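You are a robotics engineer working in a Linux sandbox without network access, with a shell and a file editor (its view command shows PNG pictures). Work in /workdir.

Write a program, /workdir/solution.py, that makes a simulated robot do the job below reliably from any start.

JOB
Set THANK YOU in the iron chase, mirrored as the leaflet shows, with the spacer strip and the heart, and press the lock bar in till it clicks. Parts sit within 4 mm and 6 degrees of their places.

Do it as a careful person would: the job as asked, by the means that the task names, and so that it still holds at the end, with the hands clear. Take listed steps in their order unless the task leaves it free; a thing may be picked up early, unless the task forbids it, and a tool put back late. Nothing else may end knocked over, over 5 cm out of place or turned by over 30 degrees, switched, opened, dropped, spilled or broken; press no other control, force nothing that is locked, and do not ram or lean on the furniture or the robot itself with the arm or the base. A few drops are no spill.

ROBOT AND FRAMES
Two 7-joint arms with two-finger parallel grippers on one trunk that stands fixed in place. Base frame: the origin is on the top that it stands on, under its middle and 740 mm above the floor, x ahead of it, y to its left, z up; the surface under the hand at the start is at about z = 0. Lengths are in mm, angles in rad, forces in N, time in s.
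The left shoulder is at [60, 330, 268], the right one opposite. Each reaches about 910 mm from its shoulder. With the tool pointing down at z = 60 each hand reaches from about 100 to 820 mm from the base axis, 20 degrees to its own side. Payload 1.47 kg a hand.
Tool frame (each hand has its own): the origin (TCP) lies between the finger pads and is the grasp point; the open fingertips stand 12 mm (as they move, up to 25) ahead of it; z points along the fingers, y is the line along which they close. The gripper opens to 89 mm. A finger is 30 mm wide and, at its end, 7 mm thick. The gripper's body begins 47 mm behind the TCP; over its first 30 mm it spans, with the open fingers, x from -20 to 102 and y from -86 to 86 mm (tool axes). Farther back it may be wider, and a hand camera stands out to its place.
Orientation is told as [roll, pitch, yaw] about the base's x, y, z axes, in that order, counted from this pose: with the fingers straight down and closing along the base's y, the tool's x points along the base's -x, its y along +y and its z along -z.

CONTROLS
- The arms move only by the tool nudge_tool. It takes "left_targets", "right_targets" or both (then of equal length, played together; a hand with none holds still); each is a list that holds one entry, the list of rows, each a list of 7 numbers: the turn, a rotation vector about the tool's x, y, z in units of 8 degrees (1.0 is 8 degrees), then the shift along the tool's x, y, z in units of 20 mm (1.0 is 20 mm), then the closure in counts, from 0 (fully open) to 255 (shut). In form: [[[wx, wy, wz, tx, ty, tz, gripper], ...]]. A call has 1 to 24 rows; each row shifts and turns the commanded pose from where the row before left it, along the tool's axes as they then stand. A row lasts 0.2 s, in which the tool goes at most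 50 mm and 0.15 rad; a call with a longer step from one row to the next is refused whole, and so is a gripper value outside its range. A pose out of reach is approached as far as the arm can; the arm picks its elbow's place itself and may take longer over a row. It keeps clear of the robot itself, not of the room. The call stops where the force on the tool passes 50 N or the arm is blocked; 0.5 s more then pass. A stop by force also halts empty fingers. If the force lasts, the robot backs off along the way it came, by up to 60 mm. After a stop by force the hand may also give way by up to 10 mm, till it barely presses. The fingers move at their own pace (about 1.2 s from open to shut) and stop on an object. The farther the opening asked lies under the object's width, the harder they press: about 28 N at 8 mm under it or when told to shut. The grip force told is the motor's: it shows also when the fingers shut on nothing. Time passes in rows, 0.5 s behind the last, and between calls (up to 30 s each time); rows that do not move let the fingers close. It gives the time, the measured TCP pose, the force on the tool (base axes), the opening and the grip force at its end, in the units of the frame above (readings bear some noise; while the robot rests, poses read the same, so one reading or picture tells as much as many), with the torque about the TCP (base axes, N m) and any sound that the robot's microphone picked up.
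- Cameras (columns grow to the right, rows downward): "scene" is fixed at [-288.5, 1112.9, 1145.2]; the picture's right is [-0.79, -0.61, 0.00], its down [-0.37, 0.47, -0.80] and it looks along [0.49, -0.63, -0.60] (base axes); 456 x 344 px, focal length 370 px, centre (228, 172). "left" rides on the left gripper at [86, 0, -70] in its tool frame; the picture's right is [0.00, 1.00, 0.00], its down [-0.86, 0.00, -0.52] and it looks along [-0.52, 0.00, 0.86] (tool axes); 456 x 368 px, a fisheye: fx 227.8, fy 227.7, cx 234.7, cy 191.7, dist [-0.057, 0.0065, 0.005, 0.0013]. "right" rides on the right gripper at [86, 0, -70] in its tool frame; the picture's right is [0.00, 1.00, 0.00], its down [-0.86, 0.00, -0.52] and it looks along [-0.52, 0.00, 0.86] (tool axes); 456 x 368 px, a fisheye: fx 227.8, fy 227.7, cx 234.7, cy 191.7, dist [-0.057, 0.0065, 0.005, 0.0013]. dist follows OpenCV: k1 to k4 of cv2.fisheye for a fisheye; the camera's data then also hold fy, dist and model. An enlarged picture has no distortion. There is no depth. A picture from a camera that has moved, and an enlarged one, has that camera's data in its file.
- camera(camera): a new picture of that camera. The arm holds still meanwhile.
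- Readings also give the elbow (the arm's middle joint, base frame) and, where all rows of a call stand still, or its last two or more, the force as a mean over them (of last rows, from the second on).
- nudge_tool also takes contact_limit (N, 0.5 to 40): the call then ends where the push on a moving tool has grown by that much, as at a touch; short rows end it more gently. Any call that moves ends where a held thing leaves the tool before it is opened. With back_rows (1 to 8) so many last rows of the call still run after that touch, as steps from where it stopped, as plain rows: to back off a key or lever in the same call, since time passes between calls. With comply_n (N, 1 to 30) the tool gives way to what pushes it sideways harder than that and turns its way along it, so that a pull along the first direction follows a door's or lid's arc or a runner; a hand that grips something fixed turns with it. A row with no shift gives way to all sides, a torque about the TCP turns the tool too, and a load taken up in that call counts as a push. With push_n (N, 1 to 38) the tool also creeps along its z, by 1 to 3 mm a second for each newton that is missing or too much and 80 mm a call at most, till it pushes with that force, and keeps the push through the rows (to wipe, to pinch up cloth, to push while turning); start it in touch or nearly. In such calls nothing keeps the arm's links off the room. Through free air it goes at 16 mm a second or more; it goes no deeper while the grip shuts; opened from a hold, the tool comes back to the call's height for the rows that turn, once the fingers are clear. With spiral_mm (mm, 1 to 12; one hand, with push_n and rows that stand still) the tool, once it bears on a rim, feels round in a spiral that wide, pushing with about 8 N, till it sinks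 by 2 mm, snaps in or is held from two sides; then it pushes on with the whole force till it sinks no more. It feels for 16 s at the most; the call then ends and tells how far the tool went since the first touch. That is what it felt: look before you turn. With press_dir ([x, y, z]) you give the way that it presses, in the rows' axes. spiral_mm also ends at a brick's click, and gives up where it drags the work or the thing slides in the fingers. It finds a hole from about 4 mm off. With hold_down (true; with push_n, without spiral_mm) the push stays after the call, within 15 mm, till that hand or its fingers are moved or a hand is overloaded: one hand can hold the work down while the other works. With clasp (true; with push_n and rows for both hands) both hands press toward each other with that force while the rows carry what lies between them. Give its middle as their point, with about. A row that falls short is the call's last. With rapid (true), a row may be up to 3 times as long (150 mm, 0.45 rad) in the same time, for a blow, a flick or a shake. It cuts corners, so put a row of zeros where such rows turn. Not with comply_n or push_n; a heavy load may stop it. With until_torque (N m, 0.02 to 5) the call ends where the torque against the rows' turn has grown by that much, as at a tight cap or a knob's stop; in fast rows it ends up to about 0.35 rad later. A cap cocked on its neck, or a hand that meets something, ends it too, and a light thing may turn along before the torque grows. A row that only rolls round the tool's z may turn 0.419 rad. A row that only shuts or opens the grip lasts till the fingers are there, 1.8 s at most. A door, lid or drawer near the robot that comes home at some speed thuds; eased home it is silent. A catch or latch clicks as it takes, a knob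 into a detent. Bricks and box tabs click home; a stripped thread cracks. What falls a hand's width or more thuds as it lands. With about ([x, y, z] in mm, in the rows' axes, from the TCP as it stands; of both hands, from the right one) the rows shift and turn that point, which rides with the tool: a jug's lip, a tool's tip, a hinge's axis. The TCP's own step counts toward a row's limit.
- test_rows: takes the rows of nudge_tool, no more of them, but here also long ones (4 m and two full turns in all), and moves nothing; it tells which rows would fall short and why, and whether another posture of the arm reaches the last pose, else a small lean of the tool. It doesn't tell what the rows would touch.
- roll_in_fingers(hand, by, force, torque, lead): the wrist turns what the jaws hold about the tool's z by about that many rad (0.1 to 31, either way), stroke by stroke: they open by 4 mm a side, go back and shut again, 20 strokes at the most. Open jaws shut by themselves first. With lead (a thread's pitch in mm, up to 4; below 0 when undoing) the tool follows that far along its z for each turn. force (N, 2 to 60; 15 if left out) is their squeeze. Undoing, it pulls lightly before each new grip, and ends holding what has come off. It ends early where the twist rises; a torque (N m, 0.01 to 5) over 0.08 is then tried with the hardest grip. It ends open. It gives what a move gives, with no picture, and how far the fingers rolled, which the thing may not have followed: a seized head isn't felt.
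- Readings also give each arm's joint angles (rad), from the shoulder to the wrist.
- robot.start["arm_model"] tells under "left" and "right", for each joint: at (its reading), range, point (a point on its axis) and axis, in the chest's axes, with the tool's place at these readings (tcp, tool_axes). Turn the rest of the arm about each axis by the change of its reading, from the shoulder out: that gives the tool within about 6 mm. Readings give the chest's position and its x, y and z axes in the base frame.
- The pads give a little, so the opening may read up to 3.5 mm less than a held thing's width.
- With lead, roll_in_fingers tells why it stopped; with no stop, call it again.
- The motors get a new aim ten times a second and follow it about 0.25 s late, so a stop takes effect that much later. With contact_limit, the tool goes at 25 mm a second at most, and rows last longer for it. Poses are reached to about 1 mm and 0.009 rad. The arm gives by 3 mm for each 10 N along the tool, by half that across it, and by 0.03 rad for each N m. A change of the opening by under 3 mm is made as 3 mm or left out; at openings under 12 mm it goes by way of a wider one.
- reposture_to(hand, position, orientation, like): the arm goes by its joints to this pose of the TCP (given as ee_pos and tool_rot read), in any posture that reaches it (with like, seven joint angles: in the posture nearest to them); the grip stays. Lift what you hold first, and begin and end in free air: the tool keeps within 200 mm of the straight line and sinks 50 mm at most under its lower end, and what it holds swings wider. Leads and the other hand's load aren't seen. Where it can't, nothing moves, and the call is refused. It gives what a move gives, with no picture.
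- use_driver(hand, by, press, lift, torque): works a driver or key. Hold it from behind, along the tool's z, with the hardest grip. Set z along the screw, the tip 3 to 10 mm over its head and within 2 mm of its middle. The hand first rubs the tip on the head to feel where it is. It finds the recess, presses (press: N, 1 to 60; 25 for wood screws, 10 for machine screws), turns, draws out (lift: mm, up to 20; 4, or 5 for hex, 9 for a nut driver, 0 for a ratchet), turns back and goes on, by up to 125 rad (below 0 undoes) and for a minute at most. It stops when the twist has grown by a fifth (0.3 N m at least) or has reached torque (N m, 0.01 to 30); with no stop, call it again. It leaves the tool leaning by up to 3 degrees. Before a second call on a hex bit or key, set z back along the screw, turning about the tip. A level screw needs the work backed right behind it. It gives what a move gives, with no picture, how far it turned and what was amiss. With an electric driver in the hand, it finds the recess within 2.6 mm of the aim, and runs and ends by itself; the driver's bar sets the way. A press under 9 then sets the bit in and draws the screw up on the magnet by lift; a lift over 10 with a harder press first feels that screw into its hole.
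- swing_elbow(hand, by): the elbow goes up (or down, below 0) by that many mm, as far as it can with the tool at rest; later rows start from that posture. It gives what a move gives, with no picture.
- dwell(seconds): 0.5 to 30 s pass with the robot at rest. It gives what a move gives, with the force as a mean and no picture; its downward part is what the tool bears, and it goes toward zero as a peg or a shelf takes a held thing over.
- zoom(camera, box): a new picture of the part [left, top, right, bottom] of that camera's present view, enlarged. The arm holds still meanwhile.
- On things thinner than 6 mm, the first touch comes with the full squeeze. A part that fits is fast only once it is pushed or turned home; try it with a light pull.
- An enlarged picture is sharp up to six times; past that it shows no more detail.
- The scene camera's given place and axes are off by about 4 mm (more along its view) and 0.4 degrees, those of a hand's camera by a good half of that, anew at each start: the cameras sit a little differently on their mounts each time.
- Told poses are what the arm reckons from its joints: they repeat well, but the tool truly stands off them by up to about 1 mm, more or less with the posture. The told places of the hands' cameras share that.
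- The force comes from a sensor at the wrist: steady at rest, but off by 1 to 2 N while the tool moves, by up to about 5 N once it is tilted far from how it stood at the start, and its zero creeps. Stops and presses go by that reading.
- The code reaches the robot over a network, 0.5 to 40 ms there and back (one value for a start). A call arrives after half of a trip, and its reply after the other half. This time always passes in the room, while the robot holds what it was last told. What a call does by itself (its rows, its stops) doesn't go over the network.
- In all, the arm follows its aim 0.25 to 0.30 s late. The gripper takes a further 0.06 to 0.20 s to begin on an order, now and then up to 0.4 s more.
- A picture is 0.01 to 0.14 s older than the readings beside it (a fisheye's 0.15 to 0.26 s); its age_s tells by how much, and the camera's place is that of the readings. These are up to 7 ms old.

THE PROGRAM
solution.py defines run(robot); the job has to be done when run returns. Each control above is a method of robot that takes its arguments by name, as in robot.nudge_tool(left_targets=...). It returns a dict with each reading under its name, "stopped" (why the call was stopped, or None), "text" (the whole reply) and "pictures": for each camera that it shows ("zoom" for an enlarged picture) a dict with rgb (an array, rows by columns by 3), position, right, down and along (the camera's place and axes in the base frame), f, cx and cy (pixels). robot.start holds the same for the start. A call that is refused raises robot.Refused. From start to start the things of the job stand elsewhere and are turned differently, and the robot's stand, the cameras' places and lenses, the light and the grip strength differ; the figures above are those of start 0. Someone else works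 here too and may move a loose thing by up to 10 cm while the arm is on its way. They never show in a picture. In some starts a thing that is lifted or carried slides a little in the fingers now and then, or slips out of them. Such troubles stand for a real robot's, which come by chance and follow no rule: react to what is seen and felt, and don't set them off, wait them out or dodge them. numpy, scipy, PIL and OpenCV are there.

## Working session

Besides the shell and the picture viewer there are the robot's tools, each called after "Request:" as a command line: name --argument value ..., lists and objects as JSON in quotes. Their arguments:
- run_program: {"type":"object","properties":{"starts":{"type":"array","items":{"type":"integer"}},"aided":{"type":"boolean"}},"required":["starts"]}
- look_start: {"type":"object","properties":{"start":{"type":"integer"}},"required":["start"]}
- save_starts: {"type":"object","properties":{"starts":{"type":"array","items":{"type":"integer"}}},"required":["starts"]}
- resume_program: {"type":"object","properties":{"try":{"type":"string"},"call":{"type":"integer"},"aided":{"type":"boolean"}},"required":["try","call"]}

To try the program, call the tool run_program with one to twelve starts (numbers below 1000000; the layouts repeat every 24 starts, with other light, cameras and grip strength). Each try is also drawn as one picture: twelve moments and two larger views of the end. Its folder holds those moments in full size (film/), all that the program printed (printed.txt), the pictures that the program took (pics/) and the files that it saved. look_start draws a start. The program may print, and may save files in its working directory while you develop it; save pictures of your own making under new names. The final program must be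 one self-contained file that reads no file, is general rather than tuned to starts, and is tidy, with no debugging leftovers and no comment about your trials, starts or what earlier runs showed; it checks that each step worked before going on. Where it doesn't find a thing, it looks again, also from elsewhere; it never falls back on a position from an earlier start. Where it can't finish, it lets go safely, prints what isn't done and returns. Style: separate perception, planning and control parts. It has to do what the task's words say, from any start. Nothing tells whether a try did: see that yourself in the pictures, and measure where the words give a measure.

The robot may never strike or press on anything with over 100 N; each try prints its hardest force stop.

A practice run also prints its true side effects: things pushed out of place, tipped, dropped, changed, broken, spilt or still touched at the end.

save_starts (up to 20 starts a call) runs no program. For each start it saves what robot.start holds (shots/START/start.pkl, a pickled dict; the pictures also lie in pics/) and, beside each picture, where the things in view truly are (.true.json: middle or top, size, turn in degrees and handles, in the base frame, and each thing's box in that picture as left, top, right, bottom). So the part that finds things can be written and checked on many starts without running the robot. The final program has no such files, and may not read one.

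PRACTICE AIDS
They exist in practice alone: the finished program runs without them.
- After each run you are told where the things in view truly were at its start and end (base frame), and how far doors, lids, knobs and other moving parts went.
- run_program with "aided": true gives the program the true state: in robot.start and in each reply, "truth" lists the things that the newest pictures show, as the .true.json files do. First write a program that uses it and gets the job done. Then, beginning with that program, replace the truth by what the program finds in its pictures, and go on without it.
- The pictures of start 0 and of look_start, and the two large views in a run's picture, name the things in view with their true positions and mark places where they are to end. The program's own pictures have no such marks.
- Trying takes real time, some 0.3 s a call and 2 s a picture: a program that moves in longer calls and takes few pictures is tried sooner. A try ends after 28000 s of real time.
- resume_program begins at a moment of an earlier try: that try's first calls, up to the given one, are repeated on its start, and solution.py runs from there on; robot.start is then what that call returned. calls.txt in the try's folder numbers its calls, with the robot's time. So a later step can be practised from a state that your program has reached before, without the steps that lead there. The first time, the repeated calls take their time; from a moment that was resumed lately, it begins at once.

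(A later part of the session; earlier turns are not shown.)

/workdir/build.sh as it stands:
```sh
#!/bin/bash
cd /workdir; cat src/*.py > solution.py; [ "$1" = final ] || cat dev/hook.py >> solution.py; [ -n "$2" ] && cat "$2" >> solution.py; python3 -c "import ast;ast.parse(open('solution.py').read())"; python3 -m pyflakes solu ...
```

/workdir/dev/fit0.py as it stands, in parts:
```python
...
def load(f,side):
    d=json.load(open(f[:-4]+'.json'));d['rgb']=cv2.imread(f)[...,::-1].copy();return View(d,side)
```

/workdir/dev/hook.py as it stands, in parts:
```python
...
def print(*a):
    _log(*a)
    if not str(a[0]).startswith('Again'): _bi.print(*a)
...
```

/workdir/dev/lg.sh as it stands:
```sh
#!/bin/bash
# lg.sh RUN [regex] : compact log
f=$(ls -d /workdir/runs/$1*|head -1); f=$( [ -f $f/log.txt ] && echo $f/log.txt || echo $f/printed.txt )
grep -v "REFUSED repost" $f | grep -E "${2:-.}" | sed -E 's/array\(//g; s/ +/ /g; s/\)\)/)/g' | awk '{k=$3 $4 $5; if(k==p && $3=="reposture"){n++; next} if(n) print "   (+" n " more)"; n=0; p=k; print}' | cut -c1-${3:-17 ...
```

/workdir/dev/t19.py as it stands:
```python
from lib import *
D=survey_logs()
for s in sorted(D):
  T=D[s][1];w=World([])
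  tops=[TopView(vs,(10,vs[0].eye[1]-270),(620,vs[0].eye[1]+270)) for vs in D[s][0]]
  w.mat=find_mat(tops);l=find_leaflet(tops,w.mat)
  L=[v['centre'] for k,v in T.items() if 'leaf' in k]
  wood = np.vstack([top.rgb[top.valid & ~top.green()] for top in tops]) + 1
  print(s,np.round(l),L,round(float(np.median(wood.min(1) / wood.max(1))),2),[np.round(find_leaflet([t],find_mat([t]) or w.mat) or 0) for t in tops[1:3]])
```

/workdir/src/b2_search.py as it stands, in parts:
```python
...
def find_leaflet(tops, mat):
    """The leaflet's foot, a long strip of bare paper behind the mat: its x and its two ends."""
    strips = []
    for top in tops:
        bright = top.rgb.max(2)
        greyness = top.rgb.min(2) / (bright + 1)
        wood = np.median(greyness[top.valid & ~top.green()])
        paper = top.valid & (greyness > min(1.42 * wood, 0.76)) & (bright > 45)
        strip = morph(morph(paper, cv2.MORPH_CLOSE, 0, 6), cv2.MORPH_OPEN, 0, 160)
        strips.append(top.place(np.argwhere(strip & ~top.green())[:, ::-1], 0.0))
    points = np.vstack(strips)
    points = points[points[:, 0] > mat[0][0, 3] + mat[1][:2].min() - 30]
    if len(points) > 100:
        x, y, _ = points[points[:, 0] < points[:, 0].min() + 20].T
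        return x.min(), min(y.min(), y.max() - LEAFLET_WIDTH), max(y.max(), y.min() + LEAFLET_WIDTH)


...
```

View /workdir/m1.png

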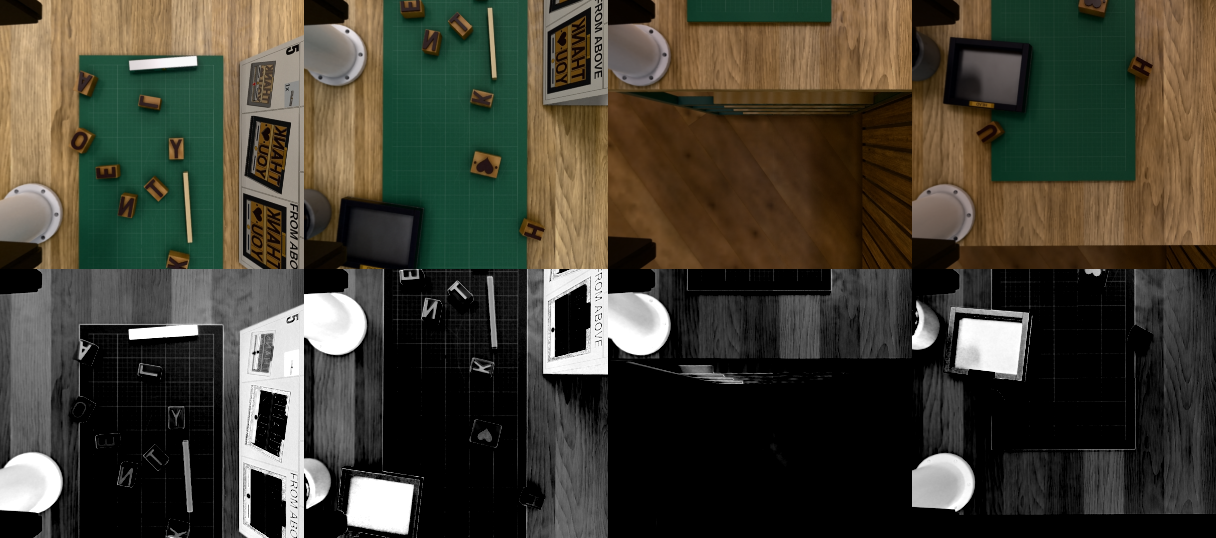

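```bash
cd /workdir/dev && sed -i 's/greyness > min(1.42 \* wood, 0.76)/greyness > np.clip(1.42 * wood, 0.68, 0.76)/' ../src/b2_search.py && python3 t19.py | cut -c1-50 | sed -n '8,9p'; cd ..; ./build.sh dev
```

```text
32 [544.  23. 448.] [[638.0, 241.0, 133.0]] 0.5 [a
33 [493. 220. 656.] [[590.0, 438.0, 133.0]] 0.49 [
2389 solution.py
```

Request:
run_program --starts '[1,2,3,6,13,19]' --aided true

```text
start 1: the program ran to its end; ended at 485 s after 372 calls; force stops 0; side effects: lp n on the floor; picture: runs/019_start1/film.png
truly, at the start (base frame, mm): iron chase middle [190.0, 101.0, 18.0], turned -7.0 degrees; letter t block middle [152.0, 613.0, 18.0], turned -155.0 degrees; letter h block middle [375.0, 117.0, 20.0], turned 157.0 degrees; letter a block middle [447.0, 300.0, 20.0], turned -145.0 degrees; letter n block middle [89.0, 226.0, 12.0], turned -163.0 degrees; letter k block middle [314.0, 624.0, 20.0], turned -139.0 degrees; letter y block middle [226.0, 585.0, 20.0], turned 157.0 degrees; letter o block middle [447.0, 566.0, 20.0], turned -71.0 degrees; letter u block middle [147.0, -174.0, 17.0], turned 138.0 degrees; heart block middle [312.0, -87.0, 20.0], turned -62.0 degrees; spacer strip middle [381.0, 225.0, 17.0], turned 104.0 degrees; lock bar middle [447.0, 456.0, 16.0], turned 100.0 degrees; letter l block middle [310.0, 560.0, 20.0], turned -100.0 degrees; wood type leaflet middle [584.0, 390.0, 133.0], turned -90.0 degrees; letter e block middle [225.0, 420.0, 20.0], turned -86.0 degrees; green work mat middle [310.0, 200.0, 4.0], turned -90.0 degrees
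truly, at the end (base frame, mm): iron chase middle [190.0, 101.0, 18.0], turned -7.0 degrees; letter t block middle [251.0, 128.0, 24.0], turned -7.0 degrees; letter h block middle [224.0, 131.0, 24.0], turned -7.0 degrees; letter a block middle [195.0, 135.0, 24.0], turned -7.0 degrees; letter n block middle [401.0, -607.0, -725.0], turned -42.0 degrees; letter k block middle [314.0, 624.0, 20.0], turned -139.0 degrees; letter y block middle [226.0, 585.0, 20.0], turned 157.0 degrees; letter o block middle [447.0, 566.0, 20.0], turned -71.0 degrees; letter u block middle [147.0, -174.0, 17.0], turned 138.0 degrees; heart block middle [312.0, -87.0, 20.0], turned -62.0 degrees; spacer strip middle [381.0, 225.0, 17.0], turned 104.0 degrees; lock bar middle [447.0, 456.0, 16.0], turned 100.0 degrees; letter l block middle [310.0, 560.0, 20.0], turned -100.0 degrees
Not done: N, K, spacer, Y, O, U, heart, lock bar, the click; the N does not come to its place.

start 2: the program ran to its end; ended at 614 s after 409 calls; force stops 0; side effects: none; picture: runs/019_start2/film.png
truly, at the start (base frame, mm): iron chase middle [207.0, 140.0, 17.0], turned -95.0 degrees; letter t block middle [226.0, 587.0, 20.0], turned -41.0 degrees; letter h block middle [359.0, -22.0, 20.0], turned 124.0 degrees; letter a block middle [200.0, 338.0, 17.0], turned -43.0 degrees; letter n block middle [275.0, 300.0, 20.0], turned -94.0 degrees; letter k block middle [335.0, 421.0, 20.0], turned 163.0 degrees; letter y block middle [401.0, 195.0, 20.0], turned 163.0 degrees; letter o block middle [492.0, 379.0, 20.0], turned -125.0 degrees; heart block middle [486.0, 19.0, 20.0], turned -134.0 degrees; spacer strip middle [191.0, 474.0, 5.0], turned 93.0 degrees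; lock bar middle [469.0, 524.0, 16.0], turned -137.0 degrees; letter l block middle [360.0, 510.0, 20.0], turned -100.0 degrees; green work mat middle [360.0, 150.0, 4.0], turned -90.0 degrees; receipt printer plug middle [820.0, -20.0, 186.0], turned 90.0 degrees; letter e block middle [275.0, 370.0, 20.0], turned -86.0 degrees; outlet box middle [820.0, -20.0, 172.0], turned 90.0 degrees
truly, at the end (base frame, mm): iron chase middle [206.0, 140.0, 17.0], turned -95.0 degrees; letter t block middle [233.0, 80.0, 26.0], turned -95.0 degrees; letter h block middle [236.0, 107.0, 26.0], turned -95.0 degrees; letter a block middle [238.0, 136.0, 27.0], turned -95.0 degrees; letter n block middle [242.0, 165.0, 27.0], turned -95.0 degrees; letter k block middle [243.0, 193.0, 27.0], turned -95.0 degrees; letter y block middle [401.0, 195.0, 20.0], turned 163.0 degrees; letter o block middle [492.0, 379.0, 20.0], turned -125.0 degrees; heart block middle [486.0, 19.0, 20.0], turned -134.0 degrees; spacer strip middle [191.0, 474.0, 5.0], turned 93.0 degrees; lock bar middle [469.0, 524.0, 16.0], turned -137.0 degrees
Not done: spacer, Y, O, U, heart, lock bar, the click; the spacer does not come to its place.

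start 3: the program ran to its end; ended at 1033 s after 669 calls; force stops 0; side effects: none; picture: runs/019_start3/film.png
truly, at the start (base frame, mm): iron chase middle [261.0, -18.0, 18.0], turned -22.0 degrees; letter t block middle [336.0, 206.0, 20.0], turned -98.0 degrees; letter h block middle [405.0, -335.0, 20.0], turned 143.0 degrees; letter a block middle [380.0, 480.0, 20.0], turned 9.0 degrees; letter n block middle [196.0, 124.0, 17.0], turned 140.0 degrees; letter k block middle [442.0, 218.0, 20.0], turned 102.0 degrees; letter y block middle [491.0, 93.0, 20.0], turned 89.0 degrees; letter o block middle [209.0, 367.0, 20.0], turned -178.0 degrees; letter u block middle [294.0, -408.0, 20.0], turned 149.0 degrees; heart block middle [501.0, -39.0, 20.0], turned 51.0 degrees; spacer strip middle [415.0, 98.0, 17.0], turned -116.0 degrees; lock bar middle [462.0, 461.0, 16.0], turned 93.0 degrees; receipt printer plug middle [820.0, -120.0, 186.0], turned 90.0 degrees; wood type leaflet middle [644.0, 272.0, 133.0], turned -90.0 degrees; outlet box middle [820.0, -120.0, 172.0], turned 90.0 degrees; green work mat middle [361.0, 49.0, 4.0], turned -89.0 degrees
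truly, at the end (base frame, mm): iron chase middle [262.0, -18.0, 18.0], turned -22.0 degrees; letter t block middle [328.0, -7.0, 24.0], turned -22.0 degrees; letter h block middle [302.0, 3.0, 24.0], turned -22.0 degrees; letter a block middle [275.0, 14.0, 24.0], turned -22.0 degrees; letter n block middle [248.0, 25.0, 24.0], turned -22.0 degrees; letter k block middle [222.0, 35.0, 24.0], turned -22.0 degrees; letter y block middle [308.0, -54.0, 24.0], turned -22.0 degrees; letter o block middle [280.0, -43.0, 24.0], turned 158.0 degrees; letter u block middle [254.0, -32.0, 24.0], turned -22.0 degrees; heart block middle [215.0, -17.0, 24.0], turned -22.0 degrees; spacer strip middle [265.0, -10.0, 21.0], turned 158.0 degrees; lock bar middle [244.0, -61.0, 23.0], turned -22.0 degrees
Not done: A; the A is out of place in the locked chase.

start 6: the program ran to its end; ended at 908 s after 607 calls; force stops 0; side effects: none; picture: runs/019_start6/film.png
truly, at the start (base frame, mm): iron chase middle [151.0, -498.0, 17.0], turned 167.0 degrees; letter t block middle [153.0, 127.0, 20.0], turned -139.0 degrees; letter h block middle [448.0, -343.0, 20.0], turned 91.0 degrees; letter a block middle [167.0, 184.0, 20.0], turned 121.0 degrees; letter n block middle [154.0, -73.0, 20.0], turned 16.0 degrees; letter k block middle [226.0, 217.0, 20.0], turned -2.0 degrees; letter y block middle [148.0, 61.0, 20.0], turned -136.0 degrees; letter o block middle [276.0, 23.0, 20.0], turned 99.0 degrees; letter u block middle [240.0, -644.0, 20.0], turned 24.0 degrees; heart block middle [346.0, -358.0, 20.0], turned -63.0 degrees; spacer strip middle [408.0, -132.0, 17.0], turned -128.0 degrees; lock bar middle [382.0, 150.0, 16.0], turned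 -121.0 degrees; wood type leaflet middle [588.0, -22.0, 133.0], turned -91.0 degrees; green work mat middle [303.0, -220.0, 4.0], turned -89.0 degrees; letter e block middle [213.0, -2.0, 20.0], turned -85.0 degrees; letter l block middle [295.0, 140.0, 20.0], turned -99.0 degrees
truly, at the end (base frame, mm): iron chase middle [150.0, -499.0, 17.0], turned 167.0 degrees; letter t block middle [86.0, -519.0, 18.0], turned 167.0 degrees; letter h block middle [113.0, -525.0, 20.0], turned 167.0 degrees; letter a block middle [141.0, -532.0, 22.0], turned 167.0 degrees; letter n block middle [170.0, -538.0, 24.0], turned -13.0 degrees; letter k block middle [197.0, -544.0, 26.0], turned 167.0 degrees; letter y block middle [97.0, -469.0, 22.0], turned -179.0 degrees; letter o block middle [276.0, 23.0, 20.0], turned 99.0 degrees; letter u block middle [240.0, -644.0, 20.0], turned 24.0 degrees; heart block middle [346.0, -358.0, 20.0], turned -63.0 degrees; spacer strip middle [147.0, -507.0, 20.0], turned -13.0 degrees; lock bar middle [381.0, 150.0, 16.0], turned -121.0 degrees
Not done: Y, O, U, heart, lock bar, the click; the Y does not come to its place.

start 13: the program ran to its end; ended at 332 s after 236 calls; force stops 0; side effects: none; picture: runs/019_start13/film.png
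truly, at the start (base frame, mm): iron chase middle [173.0, -492.0, 18.0], turned 179.0 degrees; letter t block middle [160.0, 93.0, 20.0], turned -146.0 degrees; letter h block middle [355.0, -410.0, 20.0], turned -100.0 degrees; letter a block middle [147.0, 219.0, 18.0], turned 101.0 degrees; letter n block middle [249.0, -377.0, 20.0], turned -101.0 degrees; letter k block middle [166.0, -28.0, 20.0], turned -65.0 degrees; letter y block middle [216.0, 235.0, 20.0], turned 66.0 degrees; letter o block middle [418.0, 191.0, 20.0], turned 176.0 degrees; letter u block middle [159.0, -321.0, 20.0], turned 152.0 degrees; heart block middle [366.0, -502.0, 20.0], turned 94.0 degrees; spacer strip middle [359.0, -80.0, 17.0], turned 154.0 degrees; lock bar middle [309.0, 48.0, 16.0], turned 85.0 degrees; receipt printer plug middle [770.0, -370.0, 186.0], turned 90.0 degrees; outlet box middle [770.0, -370.0, 172.0], turned 90.0 degrees; butterfly seal box middle [822.0, -239.0, 180.0], turned -89.0 degrees; butterfly seal box middle [820.0, -240.0, 167.0], turned -94.0 degrees
truly, at the end (base frame, mm): iron chase middle [173.0, -492.0, 18.0], turned 179.0 degrees; letter t block middle [115.0, -525.0, 24.0], turned 179.0 degrees; letter h block middle [142.0, -524.0, 24.0], turned -1.0 degrees; letter a block middle [375.0, 0.0, 20.0], turned 0.0 degrees; letter n block middle [249.0, -377.0, 20.0], turned -101.0 degrees; letter k block middle [166.0, -28.0, 20.0], turned -65.0 degrees; letter y block middle [216.0, 235.0, 20.0], turned 66.0 degrees; letter o block middle [418.0, 191.0, 20.0], turned 176.0 degrees; letter u block middle [159.0, -321.0, 20.0], turned 152.0 degrees; heart block middle [366.0, -502.0, 20.0], turned 94.0 degrees; spacer strip middle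 [359.0, -80.0, 17.0], turned 154.0 degrees; lock bar middle [309.0, 48.0, 16.0], turned 85.0 degrees; letter e block middle [218.0, 23.0, 20.0], turned -87.0 degrees; letter l block middle [305.0, 161.0, 20.0], turned -101.0 degrees; wood type leaflet middle [584.0, 70.0, 133.0], turned -89.0 degrees; green work mat middle [300.0, -198.0, 4.0], turned -91.0 degrees
Not done: A, N, K, spacer, Y, O, U, heart, lock bar, the click; the A does not come to its place.

start 19: the program ran to its end; ended at 312 s after 200 calls; force stops 0; side effects: none; picture: runs/019_start19/film.png
truly, at the start (base frame, mm): iron chase middle [161.0, -26.0, 18.0], turned 102.0 degrees; letter t block middle [168.0, 600.0, 20.0], turned 19.0 degrees; letter h block middle [309.0, 66.0, 20.0], turned -172.0 degrees; letter a block middle [220.0, 521.0, 20.0], turned -98.0 degrees; letter n block middle [173.0, 266.0, 20.0], turned -130.0 degrees; letter k block middle [446.0, 428.0, 20.0], turned 88.0 degrees; letter y block middle [387.0, 489.0, 20.0], turned 158.0 degrees; letter o block middle [162.0, 498.0, 20.0], turned -22.0 degrees; heart block middle [471.0, -94.0, 18.0], turned 52.0 degrees; spacer strip middle [369.0, 335.0, 17.0], turned -53.0 degrees; lock bar middle [334.0, 643.0, 16.0], turned -9.0 degrees; letter l block middle [310.0, 560.0, 20.0], turned -100.0 degrees; letter e block middle [225.0, 420.0, 20.0], turned -86.0 degrees; wood type leaflet middle [584.0, 390.0, 133.0], turned -90.0 degrees; receipt printer plug middle [770.0, 30.0, 186.0], turned 90.0 degrees; outlet box middle [770.0, 30.0, 172.0], turned 90.0 degrees
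truly, at the end (base frame, mm): iron chase middle [160.0, -26.0, 18.0], turned 102.0 degrees; letter t block middle [114.0, 23.0, 19.0], turned 102.0 degrees; letter h block middle [120.0, -4.0, 20.0], turned -78.0 degrees; letter a block middle [126.0, -32.0, 21.0], turned 102.0 degrees; letter n block middle [173.0, 266.0, 20.0], turned -130.0 degrees; letter k block middle [446.0, 428.0, 20.0], turned 88.0 degrees; letter y block middle [387.0, 489.0, 20.0], turned 158.0 degrees; letter o block middle [162.0, 498.0, 20.0], turned -22.0 degrees; heart block middle [471.0, -94.0, 18.0], turned 52.0 degrees; spacer strip middle [369.0, 335.0, 17.0], turned -53.0 degrees; lock bar middle [334.0, 643.0, 16.0], turned -9.0 degrees; letter l block middle [310.0, 560.0, 20.0], turned -100.0 degrees
Not done: A, N, K, spacer, Y, O, U, heart, lock bar, the click; the A does not come to its place.
```

```bash
cd /workdir; for s in 1 2 13 19; do echo "== $s"; dev/lg.sh 019_start$s/ 'Again|PICK|SEATED|!' 150 | awk '{k=$3" "$4" "$5" "$6" "$7; c[k]++; if(c[k]<=3) print}' | head -32; done
```

```text
== 1
== 2
== 13
== 19grep: /workdir/runs/019_start1/calls.txt/printed.txt: Not a directory
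grep: /workdir/runs/019_start2/calls.txt/printed.txt: Not a directory
grep: /workdir/runs/019_start13/calls.txt/printed.txt: Not a directory
grep: /workdir/runs/019_start19/calls.txt/printed.txt: Not a directory
```

```bash
cd /workdir; cat > dev/sum.sh <<'EOF'
#!/bin/bash
# sum.sh RUN [regex] [lines]: each kind of event at most 3 times
/workdir/dev/lg.sh $1 "${2:-Again|PICK|SEATED|!}" ${4:-130} | awk '{k=$3" "$4" "$5" "$6" "$7; if($3=="SEATED"||$3=="PICK")k=$3 $4; c[k]++; if(c[k]<=3) print}' | head -${3:-30}
EOF
chmod +x dev/sum.sh; for s in 1 2 13 19; do echo "== $s"; dev/sum.sh 019_start$s 'Again|PICK|!' 20; done
```

```text
== 1
#46 89s PICK T left cost 0.0 open 56.0 tuck 0 grasp [ 2. 0. 25.2] [-1. 0. 0.] goal False
#75 138s PICK H right cost 0.0 open 56.0 tuck 0 grasp [-5. 0. 25.2] [-1. 0. 0.] goal False
#104 188s PICK A left cost 0.0 open 56.0 tuck 0 grasp [ 1.8 0. 25.9] [ 0.96 0. -0.3 ] goal False
#138 232s Again: the arm does not get there.
#146 238s Again: the arm does not get there.
#162 262s PICK N left cost 7.0 open 43.0 tuck -1 grasp [ 0. -8.3 22.9] [ 0. -0.94 -0.34] goal (375.0,0.0,18.0 y0.0 T0.0)
#168 270s ! nudge_ left hand out of reach, approached as far as the arm can: row 1 (row 1: the arm would meet the robot's body; sh
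#173 273s Again: the arm does not get there.
#190 288s ! nudge_ left hand out of reach, approached as far as the arm can: row 12 (row 12: the arm would meet the other arm; sho
#191 289s ! nudge_ heard: thud [0.1, 0.8, -0.1]
#192 290s ! nudge_ left hand out of reach, approached as far as the arm can: row 3 (row 3: the arm would meet the other arm; short
== 2
#103 167s PICK T left cost 0.0 open 56.0 tuck 0 grasp [ 2. 0. 25.2] [1. 0. 0.] goal False
#131 211s PICK H right cost 0.0 open 56.0 tuck 0 grasp [-5. 0. 25.2] [-1. 0. 0.] goal False
#154 245s PICK A right cost 0.0 open 56.0 tuck 0 grasp [ 4.1 0. 24.9] [ 0.85 0. -0.52] goal False
#178 278s PICK N right cost 0.0 open 56.0 tuck 0 grasp [-5. 0. 25.2] [-1. 0. 0.] goal False
#182 285s ! nudge_ stopped in row 4 (right hand): the held thing left the tool; the commanded pose is now the measured one [-0.4, 
#182 285s Again: the N slipped out.
#199 305s PICK N right cost 0.0 open 56.0 tuck 0 grasp [-5. 0. 25.2] [-1. 0. 0.] goal False
#226 344s PICK K left cost 7.0 open 56.0 tuck 0 grasp [ 6.8 0. 25.9] [ 0.96 0. -0.3 ] goal False
#249 377s Again: the K is not where it was.
#266 403s Again: no way to take the spacer.
#275 408s Again: no way to take the spacer.
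#282 418s Again: no way to take the spacer.
== 13
#43 91s PICK T right cost 0.0 open 56.0 tuck 0 grasp [-4.1 0. 24.9] [-0.85 0. -0.52] goal False
#67 125s PICK H right cost 0.0 open 56.0 tuck 0 grasp [-1.8 0. 25.9] [0.96 0. 0.3 ] goal False
#105 166s Again: the arm does not get there.
#110 178s Again: the A is not where it was.
#113 181s ! nudge_ right hand out of reach, approached as far as the arm can: row 1 (row 1: the arm would meet the other arm; shor
#196 282s PICK A left cost 1.7 open 44.0 tuck 0 grasp [ 0. 15.6 20.4] [ 0. -0.76 0.64] goal (375.0,0.0,18.0 y0.0 T0.0)
#210 303s Again: the arm does not get there.
#212 306s Again: the arm does not get there.
== 19
#46 97s PICK T left cost 0.0 open 56.0 tuck 0 grasp [-2. 0. 25.2] [-1. 0. 0.] goal False
#75 146s PICK H right cost 0.0 open 56.0 tuck 0 grasp [-12. 0. 25.2] [1. 0. 0.] goal False
#102 186s PICK A left cost 1.2 open 56.0 tuck 0 grasp [-5. 0. 25.2] [-1. 0. 0.] goal False
#122 214s Again: the A does not lie flat in its slot.
#122 214s Again: no way to take the A.
#133 227s Again: the A does not lie flat in its slot.
#133 227s Again: no way to take the A.
#142 239s Again: the A does not lie flat in its slot.
#142 239s Again: no way to take the A.
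```

```bash
cd /workdir; dev/lg.sh 019_start1 . 230 | sed -n '/STATE N/,$p' | head -64
```

```text
#123 214s STATE N
#129 225s TEST right hand would fall short: row 17, 18 (row 17: the arm would meet the other arm; short by 38.0 mm and 0.0 rad; another posture of the arm reaches the last pose)
#131 227s reposture right True 0 [ 507. -608. 537.] [-0.7 -0.2 0.1 1.5 0.1 1.2 0.6] d0.01 [174.]
   (+2 more)
#134 232s reposture right False 0 [470. 121. 459.] [1.5 0.2 0. 2.2 0.3 0.5 2.6] d0.74 [15.]
   (+3 more)
#138 232s TEST right hand would fall short: row 14, 15, 16, 17, 18 (row 14: the arm would meet the other arm; short by 18.0 mm and 0.017 rad; another posture of the arm reaches the last pose)
#138 232s Again: the arm does not get there.
#138 232s STATE N
#139 232s TEST right hand would fall short: row 13, 14, 15, 16, 17, 18, 19 (row 13: the arm would meet the other arm; short by 13.0 mm and 0.07 rad; another posture of the arm reaches the last pose)
#141 238s reposture right True 0 [494. 72. 474.] [ 0.3 -0.2 0.4 2. 0.7 0.4 0.2] d0.02 [175.]
#142 238s reposture right False 0 [494. 72. 474.] [ 0.9 0.2 0.7 2.3 1.3 0.1 -1.6] d1.76 [-22.]
   (+3 more)
#146 238s TEST right hand would fall short: row 15, 16, 17, 18, 19 (row 15: the arm would meet the other arm; short by 6.0 mm and 0.017 rad; another posture of the arm reaches the last pose)
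#146 238s Again: the arm does not get there.
#146 238s STATE N
#153 252s reposture left True 0 [406. 748. 483.] [-0.2 -0.3 -0.5 2. -0.7 0.8 0.6] d0.02 [268.]
   (+2 more)
#156 257s reposture left False -1 [360. 21. 302.] [ 0. -0.5 1. 2.7 -2.8 -1.1 2.6] d0.71 [-8.]
   (+3 more)
#162 262s measure N True 0.85 (89.0,226.5,10.1 y16.4 T0.5) true(89,226,10.3 y-163 T0) vs guess [0.65 -0.62 0.16 r[ 0.5 -0.1 0.5]]
#162 262s PICK N left cost 7.0 open 43.0 tuck -1 grasp [ 0. -8.3 22.9] [ 0. -0.94 -0.34] goal (375.0,0.0,18.0 y0.0 T0.0)
#168 270s ! nudge_ left hand out of reach, approached as far as the arm can: row 1 (row 1: the arm would meet the robot's body; short by 23.0 mm and 0.0 rad) [0.0, -0.2, -0.3]
#169 273s reposture left True -1 [ 192. -223. 388.] [-0.1 -0.3 1.1 1.9 -2.1 -0.4 1.7] d0.06 [30.]
#170 273s reposture left False 0 [ 192. -223. 388.] [ 0.3 -0.1 0.8 1.5 -1.5 0.2 1. ] d0.71 [131.]
   (+3 more)
#173 273s Again: the arm does not get there.
#175 275s reposture left False 0 [ 192. -224. 389.] [ 0.2 -0.1 0.8 2. -1.4 0.1 1. ] d0.73 [125.]
   (+11 more)
#190 288s ! nudge_ left hand out of reach, approached as far as the arm can: row 12 (row 12: the arm would meet the other arm; short by 3.0 mm and 0.0 rad) [0.1, 0.9, -0.3]
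#190 288s release N [81.04 -375.43 217.09 r[-75.4 -26.6 -7.4]] F [ 0.1 0.9 -0.3]
#191 289s ! nudge_ heard: thud [0.1, 0.8, -0.1]
#192 290s ! nudge_ left hand out of reach, approached as far as the arm can: row 3 (row 3: the arm would meet the other arm; short by 5.0 mm and 0.0 rad) heard: thud, thud [0.2, 0.5, -0.6]
#192 290s STATE N
#195 292s reposture left False 0 [ 197. -224. 299.] [ 1. 0.1 0.3 1.9 -1.9 0.3 1.1] d1.06 [36.]
#196 294s reposture left True 0 [ 304. -303. 245.] [ 1. 0.3 0.3 1.9 -1.9 0.3 1.1] d0.02 [46.]
   (+3 more)
#206 302s world [487. 182. 605.] chase (188.9,101.1,17.2 y-7.3 T0.3) missing ['N'] off []
#206 302s world [487. 182. 605.] chase (188.9,101.1,17.2 y-7.3 T0.3) missing [] off [('N', '(125.7,-274.6,12.9 y89.2 T179.8)', 'true(401,-607,-726.6 y-42 T90)')]
#208 317s TEST left hand would fall short: row 3, 4, 5, 6, 7, 8, 9, 10, 11, 12, 13, 14, 15, 16, 17, 18, 19 (row 3: the arm would meet the other arm; short by 6.0 mm and 0.105 rad; no clear posture reaches the last p
#210 318s reposture left False 0 [ 264. -245. 221.] [ 1.3 0.6 -0. 1.4 0.4 1.2 1.1] d3.21 [6.]
   (+3 more)
#214 318s TEST left hand would fall short: row 3, 4, 5, 6, 7, 8, 9, 10, 11, 12, 13, 14, 15, 16, 17, 18, 19 (row 3: the arm would meet the other arm; short by 6.0 mm and 0.105 rad; no clear posture reaches the last p
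#214 318s Again: the arm does not get there.
#214 318s STATE N
#215 318s TEST left hand would fall short: row 3, 4, 5, 6, 7, 8, 9, 10, 11, 12, 13, 14, 15, 16, 17, 18, 19 (row 3: the arm would meet the other arm; short by 6.0 mm and 0.105 rad; no clear posture reaches the last p
#217 320s reposture left False 0 [ 264. -245. 221.] [ 1.3 0.6 -0. 1.4 0.4 1.2 1.1] d3.21 [6.]
   (+3 more)
#221 320s TEST left hand would fall short: row 3, 4, 5, 6, 7, 8, 9, 10, 11, 12, 13, 14, 15, 16, 17, 18, 19 (row 3: the arm would meet the other arm; short by 6.0 mm and 0.105 rad; no clear posture reaches the last p
#221 320s Again: the arm does not get there.
#221 320s STATE N
#227 335s reposture right True 0 [ 461. -684. 489.] [-0. -0.4 -0.8 2. 0.7 0.8 -0.5] d0.01 [176.]
   (+2 more)
#230 338s reposture right False 1 [ 475. -371. 227.] [ 1.6 -0.6 -1. 2.7 2.8 -1.1 -2.1] d0.74 [-22.]
   (+3 more)
#234 338s TEST right hand would fall short: row 14, 15, 16 (row 14: the arm would meet the robot's body; short by 15.0 mm and 0.052 rad; no clear posture reaches the last pose from here)
#234 338s Again: the arm does not get there.
#234 338s STATE N
#237 342s reposture right True 0 [ 553. -558. 464.] [ 0.3 -0.5 -0.6 2.2 1.4 0.2 -1. ] d0.01 [163.]
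   (+2 more)
#242 346s TEST left hand would fall short: row 17, 18, 19 (row 17: the arm would meet the other arm; short by 38.0 mm and 0.035 rad; no clear posture reaches the last pose from here)
#244 349s reposture left True 0 [613. 276. 610.] [ 0.6 0. -0.6 1.2 0.2 1.3 0.6] d0.14 [271.]
#245 349s reposture left False 0 [613. 276. 610.] [ 1.3 0.6 -0. 1.4 0.4 1.2 1.1] d0.85 [6.]
#246 350s reposture left True 0 [ 514. -135. 576.] [ 0.9 0.3 -0.2 0.9 0.3 1.3 0.9] d0.04 [262.]
```

View /workdir/runs/019_start1/film.png

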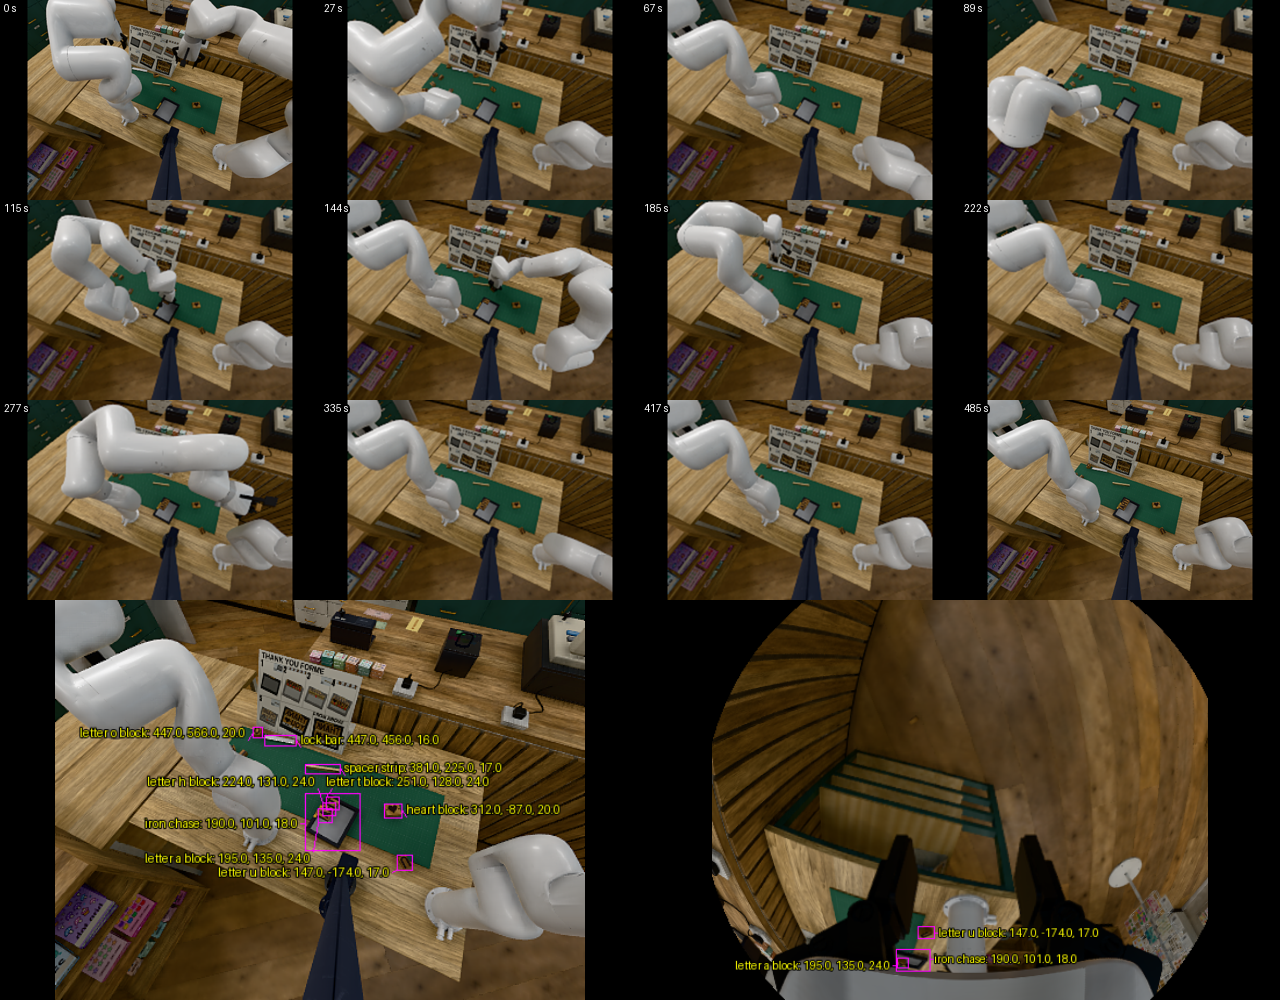

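```bash
cd /workdir; grep -E "^#(15[3-9]|16[01]|169|17[0-6]) " runs/019_start1/log.txt | sed -E 's/ +/ /g' | cut -c1-175; cat runs/019_start*/log.txt | grep REFUSED | cut -d' ' -f3- | sed -E 's/[0-9.]+/N/g' | sort | uniq -c; python3 - <<'EOF'
import pickle
s=pickle.load(open('/workdir/shots/0/start.pkl','rb'))
print(s['arm_model']['left']['range'])
EOF
```

```text
#153 252s reposture left True 0 [406. 748. 483.] [-0.2 -0.3 -0.5 2. -0.7 0.8 0.6] d0.02 [268.]
#154 254s reposture left True 0 [562. 351. 574.] [-0.2 -0.5 0. 2.2 -1.4 0.2 1.3] d0.01 [232.]
#155 257s reposture left True -1 [360. 21. 302.] [-0.1 -0.6 0.5 2.4 -2.1 -0.5 1.9] d0.01 [152.]
#156 257s REFUSED reposture_to it found no way there; nothing moved
#156 257s reposture left False -1 [360. 21. 302.] [ 0. -0.5 1. 2.7 -2.8 -1.1 2.6] d0.71 [-8.]
#157 257s REFUSED reposture_to it found no way there; nothing moved
#157 257s reposture left False -1 [360. 21. 302.] [ 0. -0.5 1. 2.7 -2.8 -1.1 2.6] d0.71 [-8.]
#158 257s REFUSED reposture_to it found no way there; nothing moved
#158 257s reposture left False -1 [360. 21. 302.] [ 0. -0.5 1. 2.7 -2.8 -1.1 2.6] d0.71 [-8.]
#159 257s REFUSED reposture_to it found no way there; nothing moved
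#159 257s reposture left False -1 [360. 21. 302.] [ 0. -0.5 1. 2.7 -2.8 -1.1 2.6] d0.71 [-8.]
#169 273s reposture left True -1 [ 192. -223. 388.] [-0.1 -0.3 1.1 1.9 -2.1 -0.4 1.7] d0.06 [30.]
#170 273s REFUSED reposture_to it found no way there; nothing moved
#170 273s reposture left False 0 [ 192. -223. 388.] [ 0.3 -0.1 0.8 1.5 -1.5 0.2 1. ] d0.71 [131.]
#171 273s REFUSED reposture_to it found no way there; nothing moved
#171 273s reposture left False 0 [ 192. -223. 388.] [ 0.2 0.2 0.8 1.9 -1.4 0.1 1. ] d0.74 [162.]
#172 273s REFUSED reposture_to it found no way there; nothing moved
#172 273s reposture left False 0 [ 192. -223. 388.] [ 0.2 -0.1 0.8 1.6 -1.4 0.1 1. ] d0.74 [129.]
#173 273s REFUSED reposture_to it found no way there; nothing moved
#173 273s reposture left False 0 [ 192. -223. 388.] [ 0.2 -0.4 0.8 1.6 -1.4 0.1 1. ] d0.74 [59.]
#173 273s Again: the arm does not get there.
#175 275s REFUSED reposture_to it found no way there; nothing moved
#175 275s reposture left False 0 [ 192. -224. 389.] [ 0.2 -0.1 0.8 2. -1.4 0.1 1. ] d0.73 [125.]
#176 275s REFUSED reposture_to it found no way there; nothing moved
#176 275s reposture left False 0 [ 192. -224. 389.] [ 0.2 0.2 0.8 2. -1.4 0.1 1. ] d0.73 [152.]
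    110 REFUSED reposture_to it found no way there; nothing moved
[[-3.05433, 3.05433], [-2.02458, 2.05949], [-3.05433, 3.05433], [-0.05236, 3.15905], [-3.05433, 3.05433], [-1.65806, 3.10669], [-3.05433, 3.05433]]
```

```bash
cd /workdir; dev/lg.sh 019_start13 . 190 | sed -n '/STATE A/,$p' | head -42
```

```text
#94 158s STATE A
#96 160s TEST right hand would fall short: row 18, 19 (row 18: the arm would meet the other arm; short by 29.0 mm and 0.105 rad; another posture of the arm reaches the last pose)
#98 163s reposture right True 0 [ 331. -457. 147.] [-0.4 -0.5 0. 2.8 -0.2 0.9 1.7] d0.00 [88.]
   (+2 more)
#101 166s reposture right False 0 [374. 17. 148.] [ 1.6 0.1 -0.2 2.4 -0.3 0.1 -0.2] d0.72 [-17.]
   (+3 more)
#105 166s TEST right hand would fall short: row 11, 12, 13 (row 11: the arm would meet the other arm; short by 8.0 mm and 0.035 rad; another posture of the arm reaches the last pose)
#105 166s Again: the arm does not get there.
#105 166s STATE A
#110 178s measure A False 0.39 (160.9,200.6,16.3 y167.6 T30.9) true(53,204,10.3 y106 T0) vs guess [-20.54 -11.22 -2.32 r[-21.7 -17.3 63.9]]
#110 178s Again: the A is not where it was.
#110 178s STATE A
#112 180s TEST right hand would fall short: row 2, 3, 4, 5, 6, 7 (row 2: the arm would meet the other arm; short by 25.0 mm and 0.035 rad; no clear posture reaches the last pose from here; i
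#113 181s ! nudge_ right hand out of reach, approached as far as the arm can: row 1 (row 1: the arm would meet the other arm; short by 25.0 mm and 0.0 rad) [-0.5, -0.1, 0.2]
#114 184s reposture right True 0 [298. 190. 329.] [-1.1 -0.4 1.9 1.5 0.6 1.4 -2.3] d0.01 [100.]
   (+2 more)
#117 188s reposture right False 0 [377. 124. 403.] [ 1.2 0.4 -0.1 1.5 0.3 1.3 -2. ] d1.03 [21.]
#118 189s reposture right True 0 [299. 176. 157.] [ 0.7 0.6 0.3 1.5 0.3 1.3 -2.1] d0.01 [131.]
#119 189s reposture right False 0 [299. 176. 157.] [ 1.2 0.4 -0.1 1.5 0.3 1.3 -2. ] d0.51 [21.]
#120 189s TEST right hand would fall short: row 5 (row 5: the arm would meet the other arm; short by 17.0 mm and 0.052 rad; no clear posture reaches the last pose from here; it does with the
#121 189s TEST right hand would fall short: row 6 (row 6: the arm would meet the other arm; short by 17.0 mm and 0.087 rad; no clear posture reaches the last pose from here; it does with the
#123 190s reposture right False 0 [299. 175. 157.] [ 1.3 0.1 -0. 2. 0.3 1. -1.3] d0.79 [25.]
   (+3 more)
#127 190s TEST right hand would fall short: row 6 (row 6: the arm would meet the other arm; short by 17.0 mm and 0.087 rad; no clear posture reaches the last pose from here; it does with the
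#128 190s TEST right hand would fall short: row 11, 12, 13 (row 11: the arm would meet the other arm; short by 14.0 mm and 0.122 rad; no clear posture reaches the last pose from here; it doe
#130 191s reposture right False 0 [299. 175. 157.] [ 1.4 -0.1 -0. 2.2 0.1 0.7 -0.2] d1.83 [23.]
   (+3 more)
#134 191s TEST right hand would fall short: row 11, 12, 13 (row 11: the arm would meet the other arm; short by 14.0 mm and 0.122 rad; no clear posture reaches the last pose from here; it doe
#140 208s mount left [-0.12 -1.68 -4.17 r[-0.1 -0. 0. ]]
#150 224s mount left [-0.12 -1.68 -4.17 r[-0.1 -0. 0. ]]
#167 245s mount right [0.01 0.12 2.90 r[-0. -0. -0.1]]
#177 257s mount right [0.01 0.12 2.90 r[-0. -0. -0.1]]
#184 257s world [ 487. -142. 286.] chase (172.7,-492.9,17.9 y178.8 T0.8) missing [] off []
#189 272s TEST left hand would fall short: row 19 (row 19: the arm would meet the robot's body; short by 54.0 mm and 0.0 rad; another posture of the arm reaches the last pose)
#191 275s reposture left True 0 [380. 514. 256.] [ 0.1 -0.2 -0.6 2.1 -0.1 1.4 0.9] d0.03 [214.]
   (+2 more)
#196 282s measure A True 0.86 (52.1,204.1,10.2 y105.9 T1.5) true(53,204,10.3 y106 T0) vs guess [0.76 -2.45 0.11 r[ 0.5 -1.4 0.5]]
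#196 282s PICK A left cost 1.7 open 44.0 tuck 0 grasp [ 0. 15.6 20.4] [ 0. -0.76 0.64] goal (375.0,0.0,18.0 y0.0 T0.0)
#204 294s held A 0.91 [-0.51 -2.12 0.35 r[-0.7 0. -0.6]] w30.0
#206 298s release A [-193.24 -530.89 2.22 r[ 0.5 -1.3 -178.6]] F [-0.6 0.1 0.8]
#208 301s STATE A
#210 303s Again: the arm does not get there.
```

```bash
cd /workdir; grep -E "^#(19[1-9]|20[0-9]|21[0-3]) " runs/019_start13/log.txt | sed -E 's/ +/ /g' | cut -c1-200 | grep -v STATE; sed -n '206,212p' runs/019_start13/calls.txt | cut -c1-250; tail -3 runs/019_start13/log.txt
```

```text
#191 275s reposture left True 0 [380. 514. 256.] [ 0.1 -0.2 -0.6 2.1 -0.1 1.4 0.9] d0.03 [214.]
#192 278s reposture left True 0 [260. 185. 199.] [ 0.9 -0.4 -0.1 2.5 -0.1 1.4 1.7] d0.04 [111.]
#193 280s reposture left True 0 [ 36. 199. 140.] [ 2.1 -0.6 0.3 2.9 -0.2 1.4 2.6] d0.07 [12.]
#196 282s measure A True 0.86 (52.1,204.1,10.2 y105.9 T1.5) true(53,204,10.3 y106 T0) vs guess [0.76 -2.45 0.11 r[ 0.5 -1.4 0.5]]
#196 282s PICK A left cost 1.7 open 44.0 tuck 0 grasp [ 0. 15.6 20.4] [ 0. -0.76 0.64] goal (375.0,0.0,18.0 y0.0 T0.0)
#204 294s held A 0.91 [-0.51 -2.12 0.35 r[-0.7 0. -0.6]] w30.0
#206 298s release A [-193.24 -530.89 2.22 r[ 0.5 -1.3 -178.6]] F [-0.6 0.1 0.8]
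#210 303s Again: the arm does not get there.
#212 306s Again: the arm does not get there.
206 316.7 s nudge_tool
207 318.2 s nudge_tool
208 319.0 s nudge_tool
209 320.5 s nudge_tool
210 321.3 s nudge_tool
211 322.8 s nudge_tool
212 323.6 s nudge_tool
#234 330s Again: the arm does not get there.
#234 330s Not done: A, N, K, spacer, Y, O, U, heart, lock bar, the click; the A does not come to its place.
#236 332s real 446 cpu 103
```

```bash
cd /workdir; echo == 19; dev/lg.sh 019_start19 'chase|measure|release|SEATED|held' 175 | sed -n '1,24p'; echo == 6; dev/lg.sh 019_start6 . 175 | sed -n '/SEATED spacer/,$p' | grep -v -E 'STATE|reposture' | head -24
```

```text
== 19
#34 70s world [487. 180. 605.] chase (159.2,-23.7,14.1 y102.1 T0.6) missing [] off []
#38 78s chase 0.80 519 (160.7,-25.4,17.2 y102.2 T0.2) true(161,-26,18.0 y102 T0) [-2.02 -1.09 3.15 r[-0.2 0.4 0.1]]
#46 97s measure T True 0.94 (167.6,599.3,18.2 y18.7 T0.7) true(168,600,18.4 y19 T0) vs guess [2.74 -0.26 0.15 r[-0.4 -0.6 -0.3]]
#54 113s held T 0.92 [0.58 0.46 0.25 r[ 0.2 0.2 -0.2]] w42.1
#56 113s chase 0.85 568 (160.8,-25.6,17.2 y102.4 T0.2) true(161,-26,18.0 y102 T0) [-0.17 -0.02 0.03 r[ 0. -0.1 0.2]]
#62 124s release T [-0.38 -0.21 4.23 r[ 0.1 -0. -0.1]] F [ 0. 0. -0.3]
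#66 128s measure T True 0.94 (115.1,22.6,22.2 y102.2 T0.5) true(116,23,22.4 y102 T0) vs guess [-0.78 0.15 0.19 r[-0.3 -0.3 -0.1]]
#66 128s SEATED T misfit 0.12 [-0.78 0.15 0.19 r[-0.3 -0.3 -0.1]]
#75 146s measure H True 0.95 (309.0,66.7,18.6 y8.4 T0.7) true(309,66,18.4 y-172 T0) vs guess [0.13 1.28 -1.77 r[-1. -0. 0.4]]
#82 157s held H 0.88 [-1.62 1.62 -2.28 r[ 0.1 4. -0.1]] w42.1
#84 157s chase 0.79 434 (159.8,-27.6,16.8 y102.2 T0.2) true(161,-26,18.0 y102 T0) [-1.73 1.40 -0.45 r[-0. -0. -0.2]]
#90 168s release H [-0.01 0.01 3.99 r[-0.2 0.1 0. ]] F [ 0.3 -1.1 0.1]
#94 171s measure H True 0.95 (119.8,-5.8,21.6 y102.2 T0.7) true(121,-4,22.4 y-78 T0) vs guess [-0.39 0.31 0.17 r[ 0.3 0.7 -0. ]]
#94 171s SEATED H misfit 0.19 [-0.39 0.31 0.17 r[ 0.3 0.7 -0. ]]
#102 186s measure A True 0.94 (219.0,520.6,19.0 y-97.3 T0.7) true(220,521,18.4 y-98 T0) vs guess [-1.26 1.96 0.68 r[ 0.6 -0.4 0.2]]
#110 198s held A 0.86 [-0.05 0.37 -0.87 r[-0.1 -0.3 0.2]] w42.1
#112 198s chase 0.76 436 (161.0,-25.7,16.8 y102.2 T0.1) true(161,-26,18.0 y102 T0) [1.57 -1.56 -0.03 r[-0. 0.2 0. ]]
#118 210s release A [-0.00 0.80 3.19 r[ 0.2 0.4 -0.1]] F [-0.2 -0.4 -0.5]
#122 214s measure A True 0.93 (126.1,-32.7,19.0 y102.3 T5.1) true(126,-32,19.4 y102 T5) vs guess [-0.62 1.41 -2.32 r[-5.1 1.2 0.1]]
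#130 218s world [487. 180. 605.] chase (161.0,-25.7,16.8 y102.2 T0.1) missing [] off []
#133 227s measure A True 0.85 (127.2,-33.7,18.4 y102.2 T4.5) true(126,-32,19.4 y102 T5) vs guess [-1.79 0.59 -2.97 r[-4.4 1.4 0.1]]
#139 231s world [487. 180. 605.] chase (161.0,-25.7,16.8 y102.2 T0.1) missing [] off []
#142 239s measure A True 0.92 (126.1,-32.6,19.1 y102.3 T4.6) true(126,-32,19.4 y102 T5) vs guess [-0.50 1.45 -2.26 r[-4.3 1.9 0.2]]
#151 244s world [487. 180. 605.] chase (161.0,-25.7,16.8 y102.2 T0.1) missing [] off []
== 6
#226 354s SEATED spacer misfit 0.10 [0.54 0.10 0.13 r[ 0. -0.4 0.3]]
#230 363s measure Y True 0.94 (149.2,61.4,18.5 y-136.0 T0.6) true(148,61,18.4 y-136 T0) vs guess [-2.41 0.06 0.36 r[-0.1 -0.5 -0.3]]
#230 363s PICK Y right cost 0.0 open 56.0 tuck 0 grasp [-10.1 0. 24.9] [-0.85 0. -0.52] goal False
#238 376s held Y 0.84 [1.57 0.21 0.52 r[ 0.1 0.3 -0. ]] w42.0
#240 376s chase 0.88 272 (141.6,-495.1,12.0 y167.3 T4.6) true(150,-499,17.0 y167 T4) [8.83 -1.69 -4.15 r[ 0. -0. -0.]]
#242 378s held Y 0.86 [-0.85 0.19 0.24 r[-0.1 -0.6 0. ]] w42.0
#244 378s chase 0.88 219 (136.5,-493.2,10.2 y167.1 T4.6) true(150,-499,17.0 y167 T4) [5.52 -0.67 -1.44 r[ 0. -0. -0.1]]
#246 381s sink False to 12.3 True ([-3.8, -3.7, 21.8]), [-0., -0., 1.])
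#249 383s held Y 0.84 [1.33 -0.24 -0.32 r[ 0. -0. 0.]] w42.0
#251 383s chase 0.63 326 (129.6,-491.4,10.3 y167.3 T4.6) true(150,-499,17.0 y167 T4) [7.08 -0.28 0.69 r[ 0. -0. 0.2]]
#253 386s sink False to 14.3 True ([-4.4, -2.9, 20.9]), [-0., -0., 1.])
#256 387s held Y 0.85 [0.30 0.04 -0.23 r[0. 0. 0.]] w42.0
#258 387s chase 0.67 352 (127.9,-491.5,10.2 y167.3 T4.5) true(150,-499,17.0 y167 T4) [1.63 0.46 -0.01 r[ 0. -0. -0.]]
#260 391s sink False to 13.8 True ([-3.9, -3.4, 20.5]), [-0., -0., 1.])
#262 392s Again: the Y does not go in.
#266 399s held Y 0.89 [-1.69 0.71 -0.84 r[-0.1 2.4 0. ]] w42.0
#268 403s release Y [-190.54 -516.10 -14.11 r[ 4. -3. -77.3]] F [-0.1 -0.9 0.5]
#274 409s measure Y True 0.98 (375.5,-1.2,18.9 y89.7 T1.0) true(375,-1,18.4 y90 T0) vs guess [-0.29 -0.15 -0.98 r[-0.5 -1.1 -0.3]]
#274 409s PICK Y right cost 0.0 open 56.0 tuck 0 grasp [-17.1 0. 24.9] [-0.85 0. -0.52] goal False
   (+3 more)
   (+3 more)
#290 427s held Y 0.85 [1.23 0.13 -0.08 r[ 0.1 -0.2 -0. ]] w42.0
#292 427s chase 0.74 320 (138.9,-493.1,11.2 y167.2 T4.5) true(150,-499,17.0 y167 T4) [-11.15 -0.83 0.13 r[-0. -0. -0.1]]
#294 428s held Y 0.85 [0.19 0.07 -0.13 r[-0. 0.2 0. ]] w42.0
```

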